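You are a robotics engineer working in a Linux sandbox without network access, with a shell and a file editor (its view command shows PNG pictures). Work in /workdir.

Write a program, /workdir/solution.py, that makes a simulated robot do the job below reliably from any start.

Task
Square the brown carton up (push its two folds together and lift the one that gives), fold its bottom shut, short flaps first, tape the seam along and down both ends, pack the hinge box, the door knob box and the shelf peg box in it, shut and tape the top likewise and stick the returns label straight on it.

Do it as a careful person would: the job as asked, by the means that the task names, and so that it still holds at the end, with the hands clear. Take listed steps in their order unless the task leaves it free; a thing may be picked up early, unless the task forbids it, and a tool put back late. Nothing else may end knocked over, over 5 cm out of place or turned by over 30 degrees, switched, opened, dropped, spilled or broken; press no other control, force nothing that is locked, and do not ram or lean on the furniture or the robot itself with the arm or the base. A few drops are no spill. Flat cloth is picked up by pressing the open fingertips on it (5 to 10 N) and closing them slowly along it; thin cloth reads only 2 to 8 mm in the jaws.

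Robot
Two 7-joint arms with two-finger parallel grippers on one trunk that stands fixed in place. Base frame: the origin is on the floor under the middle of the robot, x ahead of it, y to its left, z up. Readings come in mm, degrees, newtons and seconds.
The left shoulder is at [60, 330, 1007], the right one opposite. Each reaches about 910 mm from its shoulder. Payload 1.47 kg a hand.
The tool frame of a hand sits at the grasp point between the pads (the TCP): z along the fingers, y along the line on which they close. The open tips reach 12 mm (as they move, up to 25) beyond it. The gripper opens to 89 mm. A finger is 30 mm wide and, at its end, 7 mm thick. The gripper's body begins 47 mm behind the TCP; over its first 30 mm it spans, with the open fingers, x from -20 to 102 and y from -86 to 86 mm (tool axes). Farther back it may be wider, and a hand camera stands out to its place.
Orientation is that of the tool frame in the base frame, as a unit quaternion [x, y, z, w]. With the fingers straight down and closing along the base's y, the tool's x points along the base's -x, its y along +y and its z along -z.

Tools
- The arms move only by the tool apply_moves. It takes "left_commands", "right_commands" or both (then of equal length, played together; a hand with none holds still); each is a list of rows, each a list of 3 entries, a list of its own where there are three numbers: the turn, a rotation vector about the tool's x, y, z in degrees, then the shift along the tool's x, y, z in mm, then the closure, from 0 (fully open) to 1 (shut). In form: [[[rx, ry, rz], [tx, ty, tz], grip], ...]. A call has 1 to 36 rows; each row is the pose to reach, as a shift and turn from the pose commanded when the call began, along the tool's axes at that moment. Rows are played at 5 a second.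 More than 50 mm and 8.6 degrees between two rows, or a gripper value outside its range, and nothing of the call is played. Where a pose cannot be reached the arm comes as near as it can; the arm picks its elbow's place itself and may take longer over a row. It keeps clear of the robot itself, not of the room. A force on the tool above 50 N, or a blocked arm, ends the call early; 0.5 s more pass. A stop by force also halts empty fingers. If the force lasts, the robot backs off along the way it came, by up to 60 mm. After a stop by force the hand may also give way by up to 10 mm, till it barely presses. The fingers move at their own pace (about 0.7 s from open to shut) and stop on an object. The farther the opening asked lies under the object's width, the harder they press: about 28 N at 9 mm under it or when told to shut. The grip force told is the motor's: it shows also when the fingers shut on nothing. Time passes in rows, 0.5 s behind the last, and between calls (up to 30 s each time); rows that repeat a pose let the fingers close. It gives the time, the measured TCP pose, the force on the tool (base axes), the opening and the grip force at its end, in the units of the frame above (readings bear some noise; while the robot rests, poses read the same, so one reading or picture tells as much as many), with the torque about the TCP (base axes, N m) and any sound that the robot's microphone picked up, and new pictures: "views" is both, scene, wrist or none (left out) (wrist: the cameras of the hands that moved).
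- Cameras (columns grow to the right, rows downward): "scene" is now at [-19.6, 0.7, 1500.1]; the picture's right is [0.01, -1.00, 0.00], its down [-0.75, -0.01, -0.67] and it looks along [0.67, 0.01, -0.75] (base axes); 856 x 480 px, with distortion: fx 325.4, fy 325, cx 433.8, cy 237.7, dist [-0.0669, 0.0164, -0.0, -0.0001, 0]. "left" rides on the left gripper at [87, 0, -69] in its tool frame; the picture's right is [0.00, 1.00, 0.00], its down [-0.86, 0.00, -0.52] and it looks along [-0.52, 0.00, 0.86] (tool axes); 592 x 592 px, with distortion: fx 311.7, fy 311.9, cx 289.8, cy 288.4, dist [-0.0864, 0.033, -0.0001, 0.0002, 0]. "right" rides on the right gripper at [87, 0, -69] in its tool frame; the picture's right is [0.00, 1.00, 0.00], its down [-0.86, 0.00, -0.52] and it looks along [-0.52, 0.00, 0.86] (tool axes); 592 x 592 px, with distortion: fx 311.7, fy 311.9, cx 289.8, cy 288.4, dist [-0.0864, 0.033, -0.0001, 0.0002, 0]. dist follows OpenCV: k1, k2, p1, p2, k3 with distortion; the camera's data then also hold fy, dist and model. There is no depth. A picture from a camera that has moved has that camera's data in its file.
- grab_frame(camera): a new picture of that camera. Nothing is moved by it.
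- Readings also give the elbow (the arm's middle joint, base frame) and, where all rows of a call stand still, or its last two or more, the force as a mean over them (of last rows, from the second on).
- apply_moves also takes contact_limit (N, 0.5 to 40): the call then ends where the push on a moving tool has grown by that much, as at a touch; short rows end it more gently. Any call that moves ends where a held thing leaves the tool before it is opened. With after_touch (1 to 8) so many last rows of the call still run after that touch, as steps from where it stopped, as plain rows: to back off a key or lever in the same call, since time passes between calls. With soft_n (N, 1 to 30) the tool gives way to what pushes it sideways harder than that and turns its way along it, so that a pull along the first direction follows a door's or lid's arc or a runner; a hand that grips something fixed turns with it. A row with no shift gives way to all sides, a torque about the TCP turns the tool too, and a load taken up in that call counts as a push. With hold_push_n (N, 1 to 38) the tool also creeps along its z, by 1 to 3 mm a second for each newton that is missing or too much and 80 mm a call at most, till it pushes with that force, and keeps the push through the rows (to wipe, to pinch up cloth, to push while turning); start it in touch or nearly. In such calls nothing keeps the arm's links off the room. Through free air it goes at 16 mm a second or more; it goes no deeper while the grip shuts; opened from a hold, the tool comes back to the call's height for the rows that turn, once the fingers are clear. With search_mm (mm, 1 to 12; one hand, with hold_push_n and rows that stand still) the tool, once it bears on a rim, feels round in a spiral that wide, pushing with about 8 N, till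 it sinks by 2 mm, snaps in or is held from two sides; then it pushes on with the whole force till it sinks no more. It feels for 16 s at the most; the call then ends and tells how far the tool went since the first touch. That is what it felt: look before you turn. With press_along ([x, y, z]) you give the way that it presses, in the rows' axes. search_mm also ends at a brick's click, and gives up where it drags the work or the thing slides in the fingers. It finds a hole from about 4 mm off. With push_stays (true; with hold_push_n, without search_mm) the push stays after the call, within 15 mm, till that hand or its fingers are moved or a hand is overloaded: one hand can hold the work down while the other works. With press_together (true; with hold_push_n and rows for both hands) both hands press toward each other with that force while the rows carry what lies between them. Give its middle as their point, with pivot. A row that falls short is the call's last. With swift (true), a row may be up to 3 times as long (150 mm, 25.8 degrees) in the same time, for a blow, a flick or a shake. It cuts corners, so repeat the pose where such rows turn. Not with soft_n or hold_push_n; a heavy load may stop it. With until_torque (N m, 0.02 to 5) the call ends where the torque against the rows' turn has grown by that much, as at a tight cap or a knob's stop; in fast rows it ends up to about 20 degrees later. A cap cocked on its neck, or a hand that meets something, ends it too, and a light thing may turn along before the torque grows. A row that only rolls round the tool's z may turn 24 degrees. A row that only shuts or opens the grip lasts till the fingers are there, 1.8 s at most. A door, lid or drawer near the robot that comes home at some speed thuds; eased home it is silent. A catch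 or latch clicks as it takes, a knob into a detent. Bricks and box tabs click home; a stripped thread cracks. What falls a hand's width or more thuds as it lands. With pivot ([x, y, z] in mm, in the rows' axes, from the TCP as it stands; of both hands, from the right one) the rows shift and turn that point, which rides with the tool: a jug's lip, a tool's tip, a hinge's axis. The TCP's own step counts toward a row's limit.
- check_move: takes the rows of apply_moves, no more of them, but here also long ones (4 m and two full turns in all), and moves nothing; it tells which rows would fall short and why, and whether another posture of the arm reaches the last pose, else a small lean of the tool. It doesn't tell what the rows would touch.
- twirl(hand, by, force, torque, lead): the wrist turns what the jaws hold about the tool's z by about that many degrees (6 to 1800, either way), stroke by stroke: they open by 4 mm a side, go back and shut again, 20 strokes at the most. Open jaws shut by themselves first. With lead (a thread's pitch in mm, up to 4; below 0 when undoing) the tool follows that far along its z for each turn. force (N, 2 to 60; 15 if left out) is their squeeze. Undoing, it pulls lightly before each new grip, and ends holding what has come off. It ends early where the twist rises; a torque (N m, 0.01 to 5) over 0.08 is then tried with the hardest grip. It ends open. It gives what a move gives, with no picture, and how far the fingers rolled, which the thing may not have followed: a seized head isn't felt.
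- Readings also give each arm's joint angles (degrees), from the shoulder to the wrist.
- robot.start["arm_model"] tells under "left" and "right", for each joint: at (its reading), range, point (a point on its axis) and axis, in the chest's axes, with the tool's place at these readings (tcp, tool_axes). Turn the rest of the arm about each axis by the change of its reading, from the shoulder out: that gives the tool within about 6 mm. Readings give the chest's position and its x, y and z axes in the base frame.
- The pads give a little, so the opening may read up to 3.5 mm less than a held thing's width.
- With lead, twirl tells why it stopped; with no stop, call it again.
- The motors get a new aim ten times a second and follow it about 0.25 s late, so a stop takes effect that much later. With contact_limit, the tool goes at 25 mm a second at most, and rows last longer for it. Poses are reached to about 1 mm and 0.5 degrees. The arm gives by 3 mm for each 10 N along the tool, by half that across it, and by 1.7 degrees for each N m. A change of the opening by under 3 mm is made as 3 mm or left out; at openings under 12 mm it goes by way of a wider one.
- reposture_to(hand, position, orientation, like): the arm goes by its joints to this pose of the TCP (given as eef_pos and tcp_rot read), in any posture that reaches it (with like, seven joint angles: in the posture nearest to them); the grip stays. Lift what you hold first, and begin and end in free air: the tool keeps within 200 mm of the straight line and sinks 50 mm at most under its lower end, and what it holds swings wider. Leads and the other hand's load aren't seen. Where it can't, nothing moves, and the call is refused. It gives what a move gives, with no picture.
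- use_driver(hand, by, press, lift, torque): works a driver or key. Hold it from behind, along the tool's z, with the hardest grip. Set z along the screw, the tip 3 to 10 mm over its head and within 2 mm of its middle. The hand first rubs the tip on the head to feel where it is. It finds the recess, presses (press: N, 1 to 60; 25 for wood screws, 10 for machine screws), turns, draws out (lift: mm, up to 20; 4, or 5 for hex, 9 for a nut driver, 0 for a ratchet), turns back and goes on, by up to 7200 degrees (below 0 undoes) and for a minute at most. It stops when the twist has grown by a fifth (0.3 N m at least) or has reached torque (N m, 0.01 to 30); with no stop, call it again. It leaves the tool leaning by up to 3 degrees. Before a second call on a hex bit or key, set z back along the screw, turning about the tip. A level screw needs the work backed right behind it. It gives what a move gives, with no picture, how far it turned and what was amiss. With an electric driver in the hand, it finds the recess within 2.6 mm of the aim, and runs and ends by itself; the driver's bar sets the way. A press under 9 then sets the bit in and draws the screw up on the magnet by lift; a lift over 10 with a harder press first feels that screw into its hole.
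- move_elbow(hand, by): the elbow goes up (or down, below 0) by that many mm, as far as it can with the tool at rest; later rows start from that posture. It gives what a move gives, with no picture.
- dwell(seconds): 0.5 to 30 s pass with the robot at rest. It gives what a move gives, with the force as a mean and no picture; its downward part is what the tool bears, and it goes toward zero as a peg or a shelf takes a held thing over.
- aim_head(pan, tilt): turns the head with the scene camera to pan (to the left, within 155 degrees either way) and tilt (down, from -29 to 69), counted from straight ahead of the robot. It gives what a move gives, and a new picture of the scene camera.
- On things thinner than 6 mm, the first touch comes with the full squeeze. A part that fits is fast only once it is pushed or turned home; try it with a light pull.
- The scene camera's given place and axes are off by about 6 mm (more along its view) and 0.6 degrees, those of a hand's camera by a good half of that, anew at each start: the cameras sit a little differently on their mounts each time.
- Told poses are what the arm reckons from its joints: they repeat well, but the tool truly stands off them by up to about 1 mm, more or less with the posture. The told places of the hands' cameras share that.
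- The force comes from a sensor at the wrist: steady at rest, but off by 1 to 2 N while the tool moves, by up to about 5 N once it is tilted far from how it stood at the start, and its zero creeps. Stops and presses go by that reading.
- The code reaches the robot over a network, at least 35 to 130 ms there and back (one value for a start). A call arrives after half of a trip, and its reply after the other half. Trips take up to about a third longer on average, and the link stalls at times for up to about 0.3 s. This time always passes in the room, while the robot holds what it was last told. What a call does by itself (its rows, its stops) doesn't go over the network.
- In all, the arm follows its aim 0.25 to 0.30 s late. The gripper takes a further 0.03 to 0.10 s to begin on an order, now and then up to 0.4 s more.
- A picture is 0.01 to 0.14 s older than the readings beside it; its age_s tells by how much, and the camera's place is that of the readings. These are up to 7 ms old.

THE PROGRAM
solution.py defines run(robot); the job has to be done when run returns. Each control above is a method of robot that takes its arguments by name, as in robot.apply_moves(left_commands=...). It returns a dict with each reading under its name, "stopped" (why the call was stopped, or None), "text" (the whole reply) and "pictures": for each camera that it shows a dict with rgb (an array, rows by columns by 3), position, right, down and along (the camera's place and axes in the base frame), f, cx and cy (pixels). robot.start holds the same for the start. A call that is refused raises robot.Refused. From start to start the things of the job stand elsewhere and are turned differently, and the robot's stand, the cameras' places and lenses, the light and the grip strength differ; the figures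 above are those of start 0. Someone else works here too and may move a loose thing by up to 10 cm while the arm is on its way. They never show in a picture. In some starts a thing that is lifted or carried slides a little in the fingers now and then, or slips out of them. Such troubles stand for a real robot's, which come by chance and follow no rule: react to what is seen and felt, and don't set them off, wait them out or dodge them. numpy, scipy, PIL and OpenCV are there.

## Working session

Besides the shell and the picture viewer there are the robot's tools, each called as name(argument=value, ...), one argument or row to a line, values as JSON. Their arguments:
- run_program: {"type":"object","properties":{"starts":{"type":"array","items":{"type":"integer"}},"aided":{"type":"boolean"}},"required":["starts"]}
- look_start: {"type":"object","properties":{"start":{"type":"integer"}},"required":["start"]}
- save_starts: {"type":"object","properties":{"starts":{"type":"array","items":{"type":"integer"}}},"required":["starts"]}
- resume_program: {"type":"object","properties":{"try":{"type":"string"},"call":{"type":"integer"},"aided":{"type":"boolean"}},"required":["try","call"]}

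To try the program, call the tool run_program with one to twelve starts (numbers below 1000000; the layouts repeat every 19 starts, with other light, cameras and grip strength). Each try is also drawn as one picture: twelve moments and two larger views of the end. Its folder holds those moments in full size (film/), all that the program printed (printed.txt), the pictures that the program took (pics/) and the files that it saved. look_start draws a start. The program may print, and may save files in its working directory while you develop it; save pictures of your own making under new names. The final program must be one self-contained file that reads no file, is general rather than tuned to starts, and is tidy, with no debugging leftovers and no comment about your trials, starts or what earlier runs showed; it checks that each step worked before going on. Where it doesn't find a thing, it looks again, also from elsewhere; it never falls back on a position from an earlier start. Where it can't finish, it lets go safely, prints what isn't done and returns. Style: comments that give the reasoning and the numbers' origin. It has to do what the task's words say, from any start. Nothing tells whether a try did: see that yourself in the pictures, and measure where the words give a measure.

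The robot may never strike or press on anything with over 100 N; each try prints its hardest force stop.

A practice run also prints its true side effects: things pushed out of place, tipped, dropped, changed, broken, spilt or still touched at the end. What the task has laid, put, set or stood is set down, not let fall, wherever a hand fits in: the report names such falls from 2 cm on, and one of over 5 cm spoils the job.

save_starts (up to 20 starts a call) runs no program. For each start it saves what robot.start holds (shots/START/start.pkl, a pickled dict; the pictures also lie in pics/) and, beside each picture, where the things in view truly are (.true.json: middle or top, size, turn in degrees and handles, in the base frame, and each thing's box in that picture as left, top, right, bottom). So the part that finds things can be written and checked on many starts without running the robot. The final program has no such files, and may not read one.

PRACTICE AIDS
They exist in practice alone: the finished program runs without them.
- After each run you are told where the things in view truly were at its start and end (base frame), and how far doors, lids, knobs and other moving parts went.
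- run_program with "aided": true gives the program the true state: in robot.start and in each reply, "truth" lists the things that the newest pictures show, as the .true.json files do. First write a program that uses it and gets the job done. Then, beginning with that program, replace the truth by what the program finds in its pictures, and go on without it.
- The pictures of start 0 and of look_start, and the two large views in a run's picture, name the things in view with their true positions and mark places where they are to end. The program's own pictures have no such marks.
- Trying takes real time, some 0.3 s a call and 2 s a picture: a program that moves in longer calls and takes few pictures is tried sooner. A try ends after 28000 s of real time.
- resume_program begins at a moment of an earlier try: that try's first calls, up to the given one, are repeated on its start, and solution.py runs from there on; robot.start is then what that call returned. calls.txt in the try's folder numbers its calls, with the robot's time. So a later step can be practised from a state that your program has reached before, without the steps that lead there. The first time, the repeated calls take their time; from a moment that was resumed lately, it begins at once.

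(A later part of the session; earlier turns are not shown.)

```bash
cd /workdir; dev/L 170 | grep -v hops | sed 's/  */ /g'
```

```text
runs/060_start0
[6] folding the bottom's short flaps #101 t=0 wall=1
 see #106 m=0.74 [ 604 -173 -40 90 0 3 1 2] d=0/0 err [1. 0.9 0.3] th=90 [0, 0, 0, 0] z=846 tilt=90
 STRAIN #111 r 0.8 [-16 -14 -17 116 44 81 -91]
 see #125 m=0.63 [ 607 -173 -43 89 96 97 3 -1] d=2/-3 err [2. 3.8 0.1] th=87 [102, 102, 0, 0] z=846 tilt=90
 see #125 m=0.63 [ 607 -173 -43 89 97 99 3 -1] d=0/0 err [2. 3.8 0.1] th=87 [102, 102, 0, 0] z=846 tilt=90
[7] shutting and taping the bottom #125 t=236 wall=51
 see #144 m=0.60 [ 612 -168 -36 87 95 85 89 85] d=7/3 err [-1.5 3.3 0.8] th=88 [90, 93, 90, 90] z=846 tilt=90
 again #147 red m=0.59 [ 572.9 -590.5 10. ] moved 4
 STRAIN #157 r 0.6 [ 23 -35 -33 124 7 45 -37]
 press #159+8 r went 12.8
 STRAIN #171 l 1.4 [ -58 60 127 109 -58 98 -141]
 press #181+6 r went 15.8
 #189 heard: snap
 see #208 m=0.60 [ 617 -167 -36 87 95 85 89 87] d=5/-0 err [ 2.6 2. -0.2] th=87 [90, 93, 90, 90] z=846 tilt=90
[8] turning it over #213 t=405 wall=359
 see #229 m=0.68 [ 589 -127 -1 94 2 2 1 2] d=3/-1 err [ 0.1 4. -1.1] th=93 [0, ?, 0, 1] z=772 tilt=90
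[9] spreading its flaps #229 t=451 wall=434
 see #239 m=0.70 [ 588 -160 0 92 2 -1 -42 -45] d=33/1 err [-0.1 5.7 0.1] th=93 [0, -1, -42, -45] z=772 tilt=90
[10] packing the hinge box #239 t=471 wall=468
 again #250 blue m=0.55 [ 530.7 105.7 -141.5] moved 1
 again #252 blue m=0.49 [ 530.9 105.4 -141.6] moved 0
 STRAIN #256 l 3.1 [ 0 -6 20 96 7 93 -121]
 see #259 m=0.78 [ 589 -160 1 92 1 -1 -41 -46] d=1/1 err [1.2 6.2 0.7] th=93 [0, -1, -42, -45] z=772 tilt=90
[11] packing the door knob box #266 t=513 wall=524
 again #273 green m=0.59 [531.1 223.5 -60.5] moved 1
 again #275 green m=0.47 [531.7 223.6 -60.8] moved 1
 see #283 m=0.83 [ 589 -160 1 92 1 -1 -42 -46] d=0/-0 err [1.3 5.9 0.7] th=93 [0, -1, -42, -45] z=772 tilt=90
[12] packing the shelf peg box #290 t=547 wall=574
 again #301 red m=0.49 [ 665.8 102.6 -198.9] moved 1
 see #310 m=0.83 [ 589 -160 1 92 1 -1 -42 -46] d=0/0 err [2. 6.1 0.8] th=93 [0, -1, -42, -45] z=772 tilt=90
[13] turning the carton to shut its top #317 t=588 wall=631
 see #334 m=0.81 [ 607 -171 -42 92 0 3 -41 -46] d=2/-2 err [3.6 1.5 0.3] th=92 [0, 0, -42, -45] z=772 tilt=90
[14] folding the top's short flaps #334 t=618 wall=675
 see #358 m=0.61 [ 606 -169 -42 92 105 91 -40 -50] d=3/-1 err [0.8 4.1 0.7] th=92 [89, 90, -42, -45] z=772 tilt=90
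 see #358 m=0.58 [ 605 -169 -42 92 107 84 -40 -50] d=0/0 err [0.6 4.2 0.7] th=92 [89, 90, -42, -45] z=772 tilt=90
[15] shutting and taping the top #358 t=665 wall=735
 see #379 m=0.65 [ 605 -170 -42 93 96 93 90 84] d=1/-3 err [0.2 2.2 0.2] th=92 [90, 90, 90, 90] z=772 tilt=90
 again #384 red m=0.58 [ 573.1 -590.5 9.3] moved 3
 again #386 red m=0.60 [ 571.9 -590.8 9.4] moved 1
 press #400+6 r went 10.0
 press #428+4 r went 9.7
 #434 heard: snap
 at trouble #436 t=826 |l p=[645. -35. 975.] e=[0. 0. 0.] F=[-1.3 0.9 0.3] |r p=[ 342. 64. 1071.] e=[ 0.2 -1.1 0.3] F=[ 0.3 0.2 -3.9] w=21.9
TROUBLE the left hand fell short of its aim
end wall 1084
```

```bash
cd /workdir; wc -l src/*.py dev/ov.py dev/ov2.py; cat src/01*.py src/02*.py src/03*.py
```

```text
  102 src/01_core.py
   72 src/02_arm.py
  174 src/03_body.py
  332 src/04_vision.py
   83 src/05_plan.py
  120 src/06_hands.py
  611 src/07_job.py
   40 dev/ov.py
   82 dev/ov2.py
 1616 total
"""Make up a flat carton, pack three small boxes in it, tape it shut and label it.

Lengths are in mm, angles in degrees, forces in N, places in the base frame.
A pose is (position, orientation matrix); a waypoint may add the grip's closure.
"""
import re

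import cv2
import numpy as np
from scipy.spatial.transform import Rotation

LEFT, RIGHT = HANDS = ('left', 'right')
SIDE = {LEFT: 1, RIGHT: -1}
X, Y, UP = np.eye(3)


class Trouble(Exception):
    """A step did not work; the text says what was seen or felt."""


def require(condition, otherwise):
    if not condition:
        raise Trouble(otherwise)


# ---------------------------------------------------------------- geometry

def vec(*values):
    return np.array(values, float)


def norm(v):
    return np.linalg.norm(v, axis=-1)


def unit(v):
    return v / norm(v)[..., None]


def sin(degrees):
    return np.sin(np.radians(degrees))


def cos(degrees):
    return np.cos(np.radians(degrees))


def heading(yaw):
    return vec(cos(yaw), sin(yaw), 0)


def yaw_of(v):
    return np.degrees(np.arctan2(v[1], v[0]))


def wrap(degrees, period=360):
    return (degrees + period / 2) % period - period / 2


def at_height(p, z):
    return vec(p[0], p[1], z)


def turn(axis, degrees):
    return Rotation.from_rotvec(unit(axis) * np.radians(degrees)).as_matrix()


def rotvec(R):
    return Rotation.from_matrix(R).as_rotvec()


def angle_between(Ra, Rb):
    return np.degrees(norm(rotvec(Ra.T @ Rb)))


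def frame(fingers, camera_side):
    """Tool orientation: fingers along one direction, the camera towards another."""
    z = unit(fingers)
    x = unit(camera_side - z * (camera_side @ z))
    return np.column_stack([x, np.cross(z, x), z])


def steps_between(a, b, step, swing):
    return max(1, int(np.ceil(max(norm(b[0] - a[0]) / step, angle_between(a[1], b[1]) / swing))))


def between(a, b, count):
    """The poses that lead from a to b in so many even steps."""
    r = rotvec(a[1].T @ b[1])
    return [(a[0] + (b[0] - a[0]) * t, a[1] @ Rotation.from_rotvec(r * t).as_matrix())
            for t in np.arange(1, count + 1) / count]


def shifted(pose, by):
    return (pose[0] + by, *pose[1:])



def swung(pose, centre, axis, degrees):
    """A pose turned about an axis through a point."""
    R = turn(axis, degrees)
    return (centre + R @ (pose[0] - centre), R @ pose[1], *pose[2:])

# ---------------------------------------------------------------- the arms

class Arm:
    """Foresees an arm's joints along a path, for many postures at once.

    The robot follows rows with the least joint motion, so a damped least-squares
    step per row tells beforehand whether a path would wind a joint into its limit
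    or pass a singular posture, where the wrist may swing the wrong way round.
    """
    LEVER = 300     # mm that weigh as much as one radian; about a link's length

    def __init__(self, start, hand):
        model = start['arm_model'][hand]
        chest, axes = np.array(start['chest position']), np.array(start['chest axes'])
        self.side = SIDE[hand]
        self.zero = np.array(model['at'])
        self.low, self.high = np.array(model['range']).T
        self.points = chest + np.array(model['point']) @ axes
        self.axes = unit(np.array(model['axis']) @ axes)
        self.tcp = chest + np.array(model['tcp']) @ axes
        self.tool = Rotation.from_matrix((np.array(model['tool_axes']) @ axes).T).as_matrix()
        self.shoulder = self.points[0]

    def forward(self, q):
        """Tool places, tool axes, Jacobians and joint places for the postures q."""
        R, t = np.tile(np.eye(3), (len(q), 1, 1)), np.zeros((len(q), 3))
        points, axes = [], []
        for point, axis, angle in zip(self.points, self.axes, np.radians(q - self.zero).T):
            points.append(R @ point + t)
            axes.append(R @ axis)
            R = R @ Rotation.from_rotvec(angle[:, None] * axis).as_matrix()
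            t = points[-1] - R @ point
        points, axes, p = np.stack(points, 1), np.stack(axes, 1), R @ self.tcp + t
        J = np.concatenate([np.cross(axes, p[:, None] - points) / self.LEVER, axes], 2)
        return p, R @ self.tool, J.transpose(0, 2, 1), points

    def approach(self, q, pose, rounds, damping=1e-4):
        for _ in range(rounds):
            p, R, J, points = self.forward(q)
            error = np.hstack([(pose[0] - p) / self.LEVER, rotvec(pose[1] @ R.transpose(0, 2, 1))])
            JJ = J @ J.transpose(0, 2, 1)
            dq = J.transpose(0, 2, 1) @ np.linalg.solve(JJ + damping * np.eye(6), error[..., None])
            dq = np.degrees(dq[..., 0])
            dq /= np.maximum(1, np.abs(dq).max(1, keepdims=True) / 20)
            q = np.clip(q + dq, self.low, self.high)
        return q, norm(error) * self.LEVER, JJ, points

    def follow(self, q, start, way):
        """The postures at the way's end, and the worst strain met on it (0 is easy)."""
        worst = np.zeros(len(q))
        for a, b in zip([start, *way], way):
            for pose in between(a, b, steps_between(a, b, 40, 8)):
                q, miss, JJ, points = self.approach(q, pose, 3)
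                room = np.minimum(q - self.low, self.high - q).min(1)
                agility = np.sqrt(np.abs(np.linalg.eigvalsh(JJ)[:, 0]))
                elbow = points[:, 3] - self.shoulder
                strain = (np.maximum(0, miss - 1) * 2 + np.maximum(0, 15 - room) / 5
                          + np.maximum(0, 0.16 - agility) * 20
                          # the elbow belongs up and out, off the bench and the head
                          + np.maximum(0, 60 - elbow[:, 2]) / 40
                          + np.maximum(0, -90 - self.side * elbow[:, 1]) / 30)
                worst = np.maximum(worst, strain)
        return q, worst

    def postures(self, pose):
        """A spread of the postures that reach a pose, the upper arm not thrown backward."""
        spread = np.random.default_rng(0).uniform(-1, 1, (240, 7))
        seeds = vec(0, 30, 0, 90, 0, 20, 0) + spread * vec(70, 30, 70, 40, 110, 70, 170)
        q, miss, _, _ = self.approach(seeds, pose, 30, 2e-3)
        return q[miss < 1]



# ---------------------------------------------------------------- moving

FULL_OPENING = 88.8
# Each hand changes its posture at a porch on its own side, 160 above the standing
# carton's flaps; from there it hides nothing on the bench from the head's camera.
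PORCH = {LEFT: vec(450, 150, 1130), RIGHT: vec(450, -420, 1130)}


def closure(opening):
    return 1 - opening / FULL_OPENING


def fingertips(place, R, opening=0):
    """The waypoint that puts the tips' middle at a place; they reach farther as they shut."""
    beyond = np.interp(opening, (0, 44, 67, FULL_OPENING), (25.6, 24.8, 20.5, 13))
    return place - beyond * R[:, 2], R, closure(opening)


def camera_pose(place, target, top):
    """The tool pose that has the hand's camera look from a place at a target."""
    R = frame(target - place, top) @ turn(Y, 31.3)      # the camera's tilt on the hand
    return place - R @ vec(87, 0, -69), R


class Body:
    """The two hands, moved by waypoints in the base frame."""

    def __init__(self, robot):
        self.robot, self.reading = robot, robot.start
        self.arms = {hand: Arm(robot.start, hand) for hand in HANDS}
        self.aim = {hand: (*self.pose(hand), max(0, closure(self.width(hand)))) for hand in HANDS}
        self.load = {}      # hand -> the far point of what it holds, in the tool's frame
        self.heard = ''

    def pose(self, hand):
        return (np.array(self.reading[f'{hand}_eef_pos']),
                Rotation.from_quat(self.reading[f'{hand}_tcp_rot']).as_matrix())

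    def tip(self, hand):
        """The middle of the shut fingers' tips."""
        place, R = self.pose(hand)
        return place + 25.6 * R[:, 2]

    def outward(self, hand, place):
        """The level direction from a shoulder to a place."""
        return unit(at_height(place - self.arms[hand].shoulder, 0))

    def force(self, hand):
        return np.array(self.reading[f'{hand}_ft_force'])

    def width(self, hand):
        return self.reading[f'{hand}_width']

    def joints(self, hand):
        return np.array([self.reading[f'{hand}_joint angles']])

    def settle(self, *hands):
        """Counts further moves from where the hands are, which also takes out their sag."""
        for hand in hands:
            self.aim[hand] = (*self.pose(hand), self.aim[hand][2])

    def commands(self, hand, rows):
        p0, R0, _ = self.aim[hand]
        return [[np.degrees(rotvec(R0.T @ R)).tolist(), (R0.T @ (p - p0)).tolist(), float(grip)]
                for p, R, grip in rows]

    def play(self, rows, **options):
        """Plays equally many rows for each hand; tells whether they ended at a touch."""
        while any(rows.values()):
            self.reading = self.robot.apply_moves(
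                **{f'{hand}_commands': self.commands(hand, rows[hand][:36]) for hand in rows}, **options)
            self.heard += self.reading['text'].partition('heard:')[2].partition('\n')[0]
            self.aim.update({hand: rows[hand][:36][-1] for hand in rows})
            stop, played = self.reading['stopped'], 36
            if stop:
                self.settle(*HANDS)
                if 'as much as was asked' in stop:
                    return True
                # a flap that the fingers leave counts as a lost thing too, but does no harm
                require('left the tool' in stop and not any(hand in stop for hand in self.load), stop)
                played = int(re.search(r'row (\d+)', stop)[1])
                self.move({hand: [rows[hand][played - 1]] for hand in rows})
            for hand in rows:
                (p, R), (aimed_p, aimed_R, _) = self.pose(hand), self.aim[hand]
                # an arm gives by about 1.3 mm for each newton; more than that is a shortfall
                if (norm(p - aimed_p) > 12 + 1.3 * norm(self.force(hand))
                        or angle_between(R, aimed_R) > 10):
                    self.settle(hand)
                    raise Trouble(f'the {hand} hand fell short of its aim')
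            rows = {hand: rows[hand][played:] for hand in rows}
        return False

    def move(self, ways, step=45, swing=8, **options):
        """Takes the hands together through their waypoints, by so much a row at most."""
        rows, now = {hand: [] for hand in ways}, dict(self.aim)
        for goals in zip(*ways.values()):
            count = max(steps_between(now[hand], goal, step, swing) for hand, goal in zip(ways, goals))
            for hand, goal in zip(ways, goals):
                grip = goal[2] if len(goal) > 2 else now[hand][2]
                rows[hand] += [(*pose, grip) for pose in between(now[hand], goal, count)]
                now[hand] = rows[hand][-1]
        return self.play(rows, **options)

    def go(self, hand, *way, **options):
        return self.move({hand: way}, **options)

    def shift(self, by, **options):
        return self.move({hand: [shifted(self.aim[hand], by[hand])] for hand in by}, **options)

    def grip(self, opening, *hands):
        self.play({hand: [(*self.aim[hand][:2], closure(opening))] for hand in hands})

    def press(self, hand, newtons, unloaded, way=-UP):
        """Moves a hand on till it pushes that hard, counted from its reading in free air."""
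        for _ in range(12):
            lack = newtons + (self.force(hand) - unloaded) @ way
            if abs(lack) < 1.5:
                return
            self.shift({hand: np.clip(lack / 1.8, -5, 5) * way})    # about 1.8 N for each mm
        raise Trouble(f'the {hand} hand finds nothing to press on')

    def porch(self, hand, pose):
        """The porch's pose for a work pose: the tool turns with the arm, so the wrist need not."""
        swing = yaw_of(self.outward(hand, PORCH[hand])) - yaw_of(self.outward(hand, pose[0]))
        R = turn(UP, swing) @ pose[1]
        # a level hand keeps its wrist off the chest, and the gun hangs clear of the carton
        return PORCH[hand] + 100 * max(0, R[0, 2]) * X + 70 * (hand == RIGHT in self.load) * UP, R

    def travel(self, ways):
        """Brings the hands by their porches to their ways' starts, in postures fit for the rest."""
        self.move({hand: [self.porch(hand, self.aim[hand])] for hand in ways})
        for hand, way in ways.items():
            self.change_posture(hand, self.porch(hand, way[0]), way)
        self.move({hand: [self.porch(hand, way[0]), way[0]] for hand, way in ways.items()})
        self.settle(*ways)

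    def change_posture(self, hand, pose, way):
        """Goes to the pose by the joints, if the way from it is easier in another posture."""
        def burden(q, start):
            twist = q[:, :6] ** 2 @ (1, 1, 1, 0, 1, 0) / 200 ** 2
            return arm.follow(q, start, [pose, *way])[1] + twist

        arm, now = self.arms[hand], self.joints(hand)
        as_it_is = burden(now, self.aim[hand])[0]
        if as_it_is < 0.7:
            return
        goals = arm.postures(pose)
        cost = burden(goals, pose) + np.abs(goals - now).sum(1) / 1000
        for share in np.linspace(0, 1, 13):
            p, R, _, _ = arm.forward(now + share * (goals - now))
            for point in (p, p + R @ self.load.get(hand, vec(0, 0, 25))):
                # on the way it stays over the carton, before the chest and off the other arm
                cost += 10 * ((point[:, 2] < 1010) | (point[:, 0] < 230)
                              | (arm.side * (point[:, 1] + 130) < 40))
        if len(goals) and cost.min() < as_it_is - 0.15:
            self.hop(hand, now[0], goals[cost.argmin()])

    def hop(self, hand, start, goal):
        """Leads the arm along a straight line in its joints; the robot refuses wide swings."""
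        if np.abs(goal - start).max() <= 60:
            p, R, _, _ = self.arms[hand].forward(goal[None])
            try:
                self.reading = self.robot.reposture_to(
                    hand=hand, position=p[0].tolist(), like=goal.tolist(),
                    orientation=Rotation.from_matrix(R[0]).as_quat().tolist())
            except self.robot.Refused:
                require(np.abs(goal - start).max() > 10, f'the {hand} arm found no way to its posture')
            else:
                self.settle(hand)
                return require(not self.reading['stopped'], self.reading['stopped'])
        self.hop(hand, start, (start + goal) / 2)
        self.hop(hand, (start + goal) / 2, goal)
```

```bash
cd /workdir; cat src/04*.py src/05*.py
```

```text
# ---------------------------------------------------------------- seeing

BENCH = 720     # height of the bench top


def ramp(value, none, full):
    return np.clip((value - none) / (full - none), 0, 1)


class View:
    """One picture, its camera's geometry, and maps of the colours that matter."""

    def __init__(self, picture, mount):
        self.picture = picture
        self.mount = mount      # the camera's slip on its mount: 3 shifts, 3 turns
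        rows, columns = picture['rgb'].shape[:2]
        # in a hand's square picture the gripper's own body fills the lowest sixth
        self.size = vec(columns, rows * (0.84 if rows == columns else 1))
        self.maps = self.colour_maps()

    def camera(self, mount=None):
        mount = self.mount if mount is None else mount
        axes = np.column_stack([self.picture[name] for name in ('right', 'down', 'along')])
        slip = Rotation.from_rotvec(mount[3:], degrees=True).as_matrix()
        return self.picture['position'] + axes @ mount[:3], axes @ slip

    def pixels(self, points, mount=None):
        place, axes = self.camera(mount)
        local = (points - place) @ axes
        flat = np.clip(local[..., :2] / np.maximum(local[..., 2:], 1), -3, 3)
        pic, r2 = self.picture, (flat ** 2).sum(-1, keepdims=True)
        k1, k2, _, _, k3 = pic['dist']      # the tangential terms stay far under a pixel
        flat = flat * (1 + r2 * (k1 + r2 * (k2 + r2 * k3)))
        return flat * (pic['f'], pic['fy']) + (pic['cx'], pic['cy'])

    def inside(self, pixels):
        return ((pixels > 3) & (pixels < self.size - 4)).all(-1)

    @staticmethod
    def sample(image, pixels):
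        pixels = np.clip(pixels, -9, 9999).astype(np.float32)
        return cv2.remap(image, pixels[..., 0], pixels[..., 1], cv2.INTER_LINEAR)

    def colour_maps(self):
        """0 to 1 per pixel for each colour, with the grey bench as the white balance."""
        rgb = cv2.GaussianBlur(self.picture['rgb'].astype(np.float32), (0, 0), 0.6) + 6
        pixels = self.pixels(plan_points(BENCH, 8))
        seen = self.sample(rgb, pixels)[self.inside(pixels)]
        if len(seen) < 200:
            seen = rgb[::8, ::8].reshape(-1, 3)
        tint = np.ptp(seen, axis=1) / seen.max(1)
        dull = seen[(tint < 0.3) & (seen.mean(1) > 60) & (seen.mean(1) < 200)]
        grey = np.median(dull, axis=0) if len(dull) else vec(128, 128, 128)
        hue, sat, value = cv2.split(cv2.cvtColor(rgb / grey.astype(np.float32), cv2.COLOR_RGB2HSV))

        def near(middle, half):
            return ramp(np.abs(wrap(hue - middle)), half + 6, half)

        return {'card': near(36, 13) * ramp(sat, 0.08, 0.45) * ramp(value, 0.25, 0.4),
                'red': near(4, 13) * ramp(sat, 0.15, 0.5),
                'green': near(122, 35) * ramp(sat, 0.1, 0.33),
                'blue': near(217, 15) * ramp(sat, 0.22, 0.48),
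                'white': ramp(value, 1.05, 1.5) * ramp(sat, 0.35, 0.2),
                'grey': ramp(sat, 0.25, 0.15) * ramp(value, 0.3, 0.5),
                'dark': ramp(value, 0.6, 0.3)}

    def shows(self, colour, points):
        """How much of a colour the picture has at these points in the room."""
        pixels = self.pixels(np.atleast_2d(points)[None] if np.ndim(points) < 3 else points)
        return self.sample(self.maps[colour], pixels) * self.inside(pixels)

    def warmth(self, points):
        """The logarithm of red over blue at these points, which neither shade nor exposure changes."""
        rgb = self.sample(self.picture['rgb'].astype(np.float32) + 6, self.pixels(np.array([points])))[0]
        return np.log(rgb[:, 0] / rgb[:, 2])


PLAN_CORNER, PLAN_SIZE, CELL = vec(330, -860), vec(640, 1360), 4    # what the arms can reach


def plan_points(z, cell=CELL):
    y, x = np.meshgrid(np.arange(0, PLAN_SIZE[1], cell), np.arange(0, PLAN_SIZE[0], cell))
    return np.stack([x + PLAN_CORNER[0], y + PLAN_CORNER[1], np.full_like(x, z)], -1)


def raster(parts, corner=PLAN_CORNER, size=PLAN_SIZE):
    """1 in the plan's cells that lie under one of the convex parts."""
    image = np.zeros((size // CELL).astype(int), np.uint8)
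    for part in parts:
        cells = np.round((part[:, :2] - corner) / CELL).astype(np.int32)
        cv2.fillConvexPoly(image, cv2.convexHull(cells[:, ::-1].copy()), 1)
    return image


def overhead(views, colour, z):
    """A colour's map on the level z, as the mean of the views whose fingers hide it not."""
    points, total, count = plan_points(z), 0, 0
    for view in views:
        clear = view.inside(view.pixels(points)) - view.shows('dark', points)
        total, count = total + clear * view.shows(colour, points), count + clear
    return total / np.maximum(count, 0.5)


def block(x, y, z):
    """The corners of a block that spans the three ranges."""
    return vec(*[(a, b, c) for a in x for b in y for c in z])


class Thing:
    """A thing as convex parts. Its state is x, y, yaw and what else shapes it."""

    def __init__(self, parts, colours, state, doubt):
        self.parts = parts                  # the rest of the state -> corners of each part
        self.colours = colours
        self.state = np.array(state, float)
        self.doubt = np.array(doubt, float)     # how far each number may be off
        self.match = 0.0                    # share of its outline that the pictures showed

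    place = property(lambda self: vec(*self.state[:2], 0))
    yaw = property(lambda self: self.state[2])
    along = property(lambda self: heading(self.state[2]))
    across = property(lambda self: heading(self.state[2] + 90))

    def at(self, along, across, z):
        return self.place + along * self.along + across * self.across + z * UP

    def put(self, parts):
        """Parts given in its own frame, where they are in the room."""
        return [self.place + part @ (self.along, self.across, UP) for part in parts]

    def corners(self):
        return self.put(self.parts(*self.state[3:]))

    def moved(self, x, y, yaw, *shape):
        state = (x, y, yaw, *shape, *self.state[3 + len(shape):])
        return Thing(self.parts, self.colours, state, self.doubt)

    def outline(self, view):
        """Points round its silhouette, as weights on its corners, with their outward normals."""
        place, axes = view.camera()
        parts = self.corners()
        local = (np.vstack(parts) - place) @ axes
        flat = local[:, :2] / np.maximum(local[:, 2:], 1) * view.picture['f']
        edges, first = [], 0
        for index, part in enumerate(parts):
            ring = first + cv2.convexHull(flat[first:first + len(part)].astype(np.float32),
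                                          returnPoints=False)[:, 0]
            sides = flat[np.roll(ring, -1)] - flat[ring]
            normals = sides[:, ::-1] * (1, -1) / (norm(sides)[:, None] + 1e-9)
            edges.append((index, ring, sides, normals))
            first += len(part)
        weights, outward, one = [], [], np.eye(len(flat))
        for index, ring, sides, normals in edges:
            for a, b, side, normal in zip(ring, np.roll(ring, -1), sides, normals):
                count = int(min(norm(side) / 4 + 0.5, 30))
                t = (np.arange(count)[:, None] + 0.5) / max(count, 1)
                mix = one[a] * (1 - t) + one[b] * t
                for other, others_ring, _, others_normals in edges:
                    if other != index:
                        beyond = (mix @ flat + 3 * normal)[:, None] - flat[others_ring]
                        mix = mix[((beyond * others_normals).sum(-1) > 0).any(1)]
                weights.append(mix)
                outward.append(np.tile(normal, (len(mix), 1)))
        return np.vstack(weights), np.vstack(outward)

    def edges_in(self, view, reach):
        """Where the picture has the thing's colour end, within reach (mm) of its outline."""
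        weights, normals = self.outline(view)
        points = weights @ np.vstack(self.corners())
        pixels = view.pixels(points)
        shown = view.inside(pixels)
        weights, normals, pixels = weights[shown], normals[shown], pixels[shown]
        if not len(pixels):
            return weights, normals, pixels, np.zeros(0)
        span = max(2.5, reach * view.picture['f'] / norm(points.mean(0) - view.camera()[0]))
        offsets = np.arange(-span - 2, span + 2.1, 0.5)
        rays = pixels[:, None] + offsets[:, None] * normals[:, None]
        profile = np.minimum(1, sum(view.sample(view.maps[c], rays) for c in self.colours))
        fall = profile[:, :-6] - profile[:, 6:]     # over three pixels, a blurred edge's width
        best = (fall * (1 - 0.3 * (offsets[3:-3] / span) ** 2)).argmax(1)
        rows, window = np.arange(len(best)), best[:, None] + np.arange(6)
        slope = np.maximum(profile[:, :-1] - profile[:, 1:], 0)[rows[:, None], window] ** 2 + 1e-9
        offset = (slope * (offsets[window] + 0.25)).sum(1) / slope.sum(1)
        return weights, normals, pixels + offset[:, None] * normals, ramp(fall[rows, best], 0.15, 0.5)


def fit(things, views, reach=16, mounts=()):
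    """Moves the things' outlines onto the pictures' edges, ignoring what hides them.

    The given camera mounts, pairs of (slip, doubt), are fitted along with them.
    """
    unknowns = [(thing.state, thing.doubt) for thing in things] + list(mounts)
    before = np.concatenate([values for values, _ in unknowns])
    doubt = np.concatenate([doubt for _, doubt in unknowns])
    cuts = np.cumsum([len(values) for values, _ in unknowns])[:-1]

    def put(numbers):
        for (values, _), new in zip(unknowns, np.split(numbers, cuts)):
            values[:] = new

    def gaps(numbers):
        put(numbers)
        corners = {thing: np.vstack(thing.corners()) for thing in things}
        return np.concatenate([((view.pixels(weights @ corners[thing]) - seen) * normals).sum(1)
                               for thing, view, weights, normals, seen, _ in found])

    now = before.copy()
    for span in np.geomspace(reach, 3, 6):
        found = [(thing, view, *thing.edges_in(view, span)) for thing in things for view in views]
        sharp = np.concatenate([entry[-1] for entry in found])
        gap = gaps(now)
        J = np.column_stack([gaps(now + step) - gap for step in np.diag(doubt / 100)]) * 100
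        change = np.zeros(len(now))
        for tolerance in np.geomspace(span / 2, max(span / 8, 0.6), 4):
            # neighbouring samples share their errors, so each counts for a third
            trust = sharp / (1 + ((gap + J @ change) / tolerance) ** 2) ** 2 / 3
            change = np.linalg.solve(J.T @ (J * trust[:, None]) + np.eye(len(now)),
                                     (before - now) / doubt - J.T @ (trust * gap))
        now += change * doubt
        put(now)
    agrees = sharp * (np.abs(gaps(now)) < 1.5)
    owner = np.concatenate([np.full(len(entry[-1]), things.index(entry[0])) for entry in found])
    for index, thing in enumerate(things):
        thing.match = agrees[owner == index].sum() / max(20, (owner == index).sum())


def best_fit(guesses, views, reach=16):
    for guess in guesses:
        fit([guess], views, reach)
    return max(guesses, key=lambda guess: guess.match)


def search(thing, views, bench, taken):
    """Finds a low thing anywhere: where its colour best fills its shape and ends round it."""
    level = np.vstack(thing.corners())[:, 2].max()
    seen = overhead(views, thing.colours[0], level) * (raster([bench]) > raster(taken))
    yaws, scores, guesses = range(-180, 180, 10), [], []
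    for yaw in yaws:
        shape = raster(thing.moved(0, 0, yaw).corners(), vec(-248, -248), vec(500, 500))
        ring = cv2.dilate(shape, np.ones((9, 9))) - shape
        scores.append(cv2.filter2D(seen, -1, shape / shape.sum() - ring / ring.sum(),
                                   borderType=cv2.BORDER_CONSTANT))
    scores, points = np.array(scores), plan_points(0)
    for _ in range(5):      # look-alikes, such as the white leaflet, lose on their outlines
        index, *cell = np.unravel_index(scores.argmax(), scores.shape)
        guesses.append(thing.moved(*points[tuple(cell)][:2], yaws[index]))
        scores[:, norm(points - guesses[-1].place) < 70] = -1
    return best_fit(guesses, views)


def bench_top(views):
    """Points that span the largest grey patch, kept off its rim, where the red floor shows."""
    grey = cv2.erode((overhead(views, 'grey', BENCH) > 0.6).astype(np.uint8), np.ones((7, 7)))
    count, patches, stats, _ = cv2.connectedComponentsWithStats(grey)
    require(count > 1, 'the bench is not in view')
    return plan_points(BENCH)[patches == 1 + stats[1:, cv2.CC_STAT_AREA].argmax()]


# ---------------------------------------------------------------- the things
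# Their sizes are measured on the things themselves.

LONG, SHORT, FLAP = 220, 150, 75        # the carton's walls from fold to fold, and its flaps
FLAT_HALF, TUBE_HALF = 187, 126.5       # flat: middle to fold, middle to the flaps' edges
# The long flaps' hinges while it stands on its top flaps, and once it is turned over;
# the short flaps' hinges lie 3 lower, and the shut flaps' face 2 higher.
BOTTOM_RIM, TOP_RIM = BENCH + 177, BENCH + 103
BOXES = {'hinge box': ('blue', 100, 52, 36), 'door knob box': ('green', 70, 45, 38),
         'shelf peg box': ('red', 65, 42, 30)}
LABEL_LENGTH, LABEL_WIDTH, FEEDER_TOP = 114, 76, BENCH + 75
FEEDER = [block((-57, 57), (-38, 38), (FEEDER_TOP,)), block((-34, 84), (-55, 55), (BENCH,))]
HANDLE_HEIGHT = BENCH + 29
ROLLER = vec(235, -34, 0)               # in the gun's frame, from the handle's middle


def disc(x, y, z, radius):
    return vec(*[vec(x, y, z) + radius * heading(a) for a in range(0, 360, 15)])


GUN = [block((-58, 72), (-11, 11), (BENCH,)), disc(130, 27, BENCH, 56),
       block((60, 250), (-50, 0), (BENCH,))]


def flat_carton():
    """Its yaw runs from the fold beside the upper short wall to the other fold."""
    parts = [block((-FLAT_HALF, FLAT_HALF), (-50, 50), (1, 10)),
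             block((-33, 183), (-TUBE_HALF, TUBE_HALF), (9, 13)),
             block((-183, 33), (-TUBE_HALF, TUBE_HALF), (0, 4)),
             block((-183, -39), (-124, 124), (4, 10)), block((39, 183), (-124, 124), (2, 8))]
    return Thing(lambda: [part + BENCH * UP for part in parts], ['card'], (0, 0, 0), (20, 20, 8))


def lying_tube(place, yaw, skew):
    """Its place is the middle of the long wall that it lies on."""
    def parts(skew):
        wall = vec(cos(skew), 0, sin(skew))
        return [block((-LONG / 2 - 2, LONG / 2 + 2), (-TUBE_HALF, TUBE_HALF), (-2, SHORT + 3))
                @ (X, Y, wall) + (BENCH + 4) * UP]
    return Thing(parts, ['card'], (*place[:2], yaw, skew), (20, 20, 8, 15))


def standing_carton(rim, place, yaw, skew=90, flaps=(0, 0, 0, 0)):
    """Its yaw runs along the seam, away from the robot. The upper flaps are the near and far
    short ones, then the left and right long ones; at 0 they stand up, at 90 they are shut."""
    def parts(skew, *flaps):
        short, end, card = heading(skew), heading(skew - 90), 4 / max(sin(skew), 0.3)
        walls = block(vec(-1, 1) * (LONG / 2 + card), vec(-1, 1) * (SHORT / 2 + card), (BENCH, rim))
        hinges = [(side * 112 * X + (rim - 3) * UP, side * end, 72 * short) for side in (-1, 1)]
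        hinges += [(side * 77 * short + rim * UP, side * Y, 108 * X) for side in (1, -1)]
        return [walls @ (X, short, UP)] + [
            hinge + block((-1, 1), (0, FLAP), (-2, 2))
            @ (half, UP * cos(fold) - out * sin(fold), out * cos(fold) + UP * sin(fold))
            for (hinge, out, half), fold in zip(hinges, flaps)]
    return Thing(parts, ['card'], (*place[:2], yaw, skew, *flaps), (20, 20, 8, 6, 12, 12, 12, 12))


def small_box(name, floor=BENCH):
    colour, length, width, height = BOXES[name]
    body = block((-length / 2, length / 2), (-width / 2, width / 2), (floor, floor + height))
    return Thing(lambda: [body], [colour, 'white'], (0, 0, 0), (15, 15, 20))


def label_sheet(z):
    sheet = block((-LABEL_LENGTH / 2, LABEL_LENGTH / 2), (-LABEL_WIDTH / 2, LABEL_WIDTH / 2), (z,))
    return Thing(lambda: [sheet], ['white'], (0, 0, 0), (15, 15, 10))


def tape_gun():
    """Its red parts: the handle, whose middle is its place, and the roll's hub."""
    handle = block((-57.5, 72), (-10, 10), (HANDLE_HEIGHT - 15, HANDLE_HEIGHT + 15))
    hub = disc(130, 27, HANDLE_HEIGHT + 25.5, 36.5)
    return Thing(lambda: [handle, hub], ['red'], (0, 0, 0), (15, 15, 8))


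# ---------------------------------------------------------------- where to work

def patch(along, across):
    return block(along, across, (0,))


def room_round(parts):
    """For each cell of the plan, its distance from the parts; below 0 inside them."""
    filled = raster(parts)
    return CELL * (cv2.distanceTransform(1 - filled, cv2.DIST_L2, 5)
                   - cv2.distanceTransform(filled, cv2.DIST_L2, 5))


def least(room, parts, places=np.zeros((1, 3))):
    """The least value of a plan under the parts, for each of the places that they are moved to."""
    corner = np.vstack(parts).min(0)[:2]
    cells = np.argwhere(raster(parts, corner, vec(900, 900))[::2, ::2]) * 2
    cells = cells + ((places[:, None, :2] + corner - PLAN_CORNER) / CELL).round().astype(int)
    cells = np.clip(cells, 0, np.array(room.shape) - 1)
    return room[cells[..., 0], cells[..., 1]].min(1)


class Site(Thing):
    """The room that a step takes on the bench, about the thing that it works on."""
    MARGIN = 25

    def __init__(self, room, stand, reach):
        super().__init__(lambda: room, [], (0, 0, 0), ())
        self.stand = stand      # what has to lie on the bench
        self.reach = reach      # hand -> where it has to get, and how far from its shoulder that may be

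    def choose(self, wish, yaws, obstacles, bench, arms):
        """Takes the pose nearest to the wish (x, y, yaw) that leaves it room and is in reach."""
        room, off_bench = room_round(obstacles), room_round([bench])
        offsets = np.arange(-240, 241, 12)
        places = vec(*[(wish[0] + x, wish[1] + y, 0) for x in offsets for y in offsets])
        choices = []
        for yaw in yaws:
            self.state[:] = 0, 0, yaw
            lack = (np.maximum(0, self.MARGIN - least(room, self.corners(), places))
                    + np.maximum(0, -least(-off_bench, self.put([self.stand]), places)))
            for hand, (along, across, limit) in self.reach.items():
                span = places + self.at(along, across, 0) - at_height(arms[hand].shoulder, 0)
                lack += np.maximum(0, norm(span) - limit)
            cost = 20 * lack + norm(places[:, :2] - wish[:2]) + 2 * abs(wrap(yaw - wish[2]))
            choices.append((cost.min(), *places[cost.argmin(), :2], yaw))
        self.state[:] = min(choices)[1:]
        return self


def squaring_site():
    """The flat carton, a hand at each fold, and the left hand coming for its near flap."""
    return Site([patch((-FLAT_HALF, FLAT_HALF), (-TUBE_HALF, TUBE_HALF)),
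                 patch((-245, -FLAT_HALF), (-100, 25)), patch((FLAT_HALF, 250), (-20, 20)),
                 patch((-230, 0), (-280, -120))],
                patch((-200, 200), (-40, 40)), {LEFT: (-200, 0, 725), RIGHT: (200, 0, 715)})


def shearing_site():
    """The standing carton, its far wall held while the near one swings from side to side."""
    far = patch((-115, 115), (79, 79))
    swings = [np.vstack([far, far - (SHORT + 8) * heading(skew)]) for skew in (35, 65, 90, 115, 145)]
    return Site(swings, patch((-110, 110), (-55, 79)), {LEFT: (-80, 77, 750), RIGHT: (200, 0, 650)})


def taping_site():
    """The standing carton, and the gun's nose beyond both ends of its seam."""
    return Site([patch((-120, 120), (-90, 90)), patch((-260, 170), (-35, 35))],
                patch((-65, 65), (-45, 45)), {LEFT: (-60, 30, 720)})


def packing_site():
    """The carton as it turns over, the left hand beside it, and that hand's reach into it."""
    return Site([patch((-150, 150), (-80, 80)), patch((-30, 30), (80, 170))],
                patch((-85, 85), (-70, 70)), {LEFT: (33, 6, 725)})


def parking_site():
    """A small box, and the open fingers on either side of it."""
    return Site([patch((-50, 50), (-30, 30)), patch((-15, 15), (-65, 65))],
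                patch((-60, 60), (-40, 40)), {LEFT: (0, 0, 690)})
```

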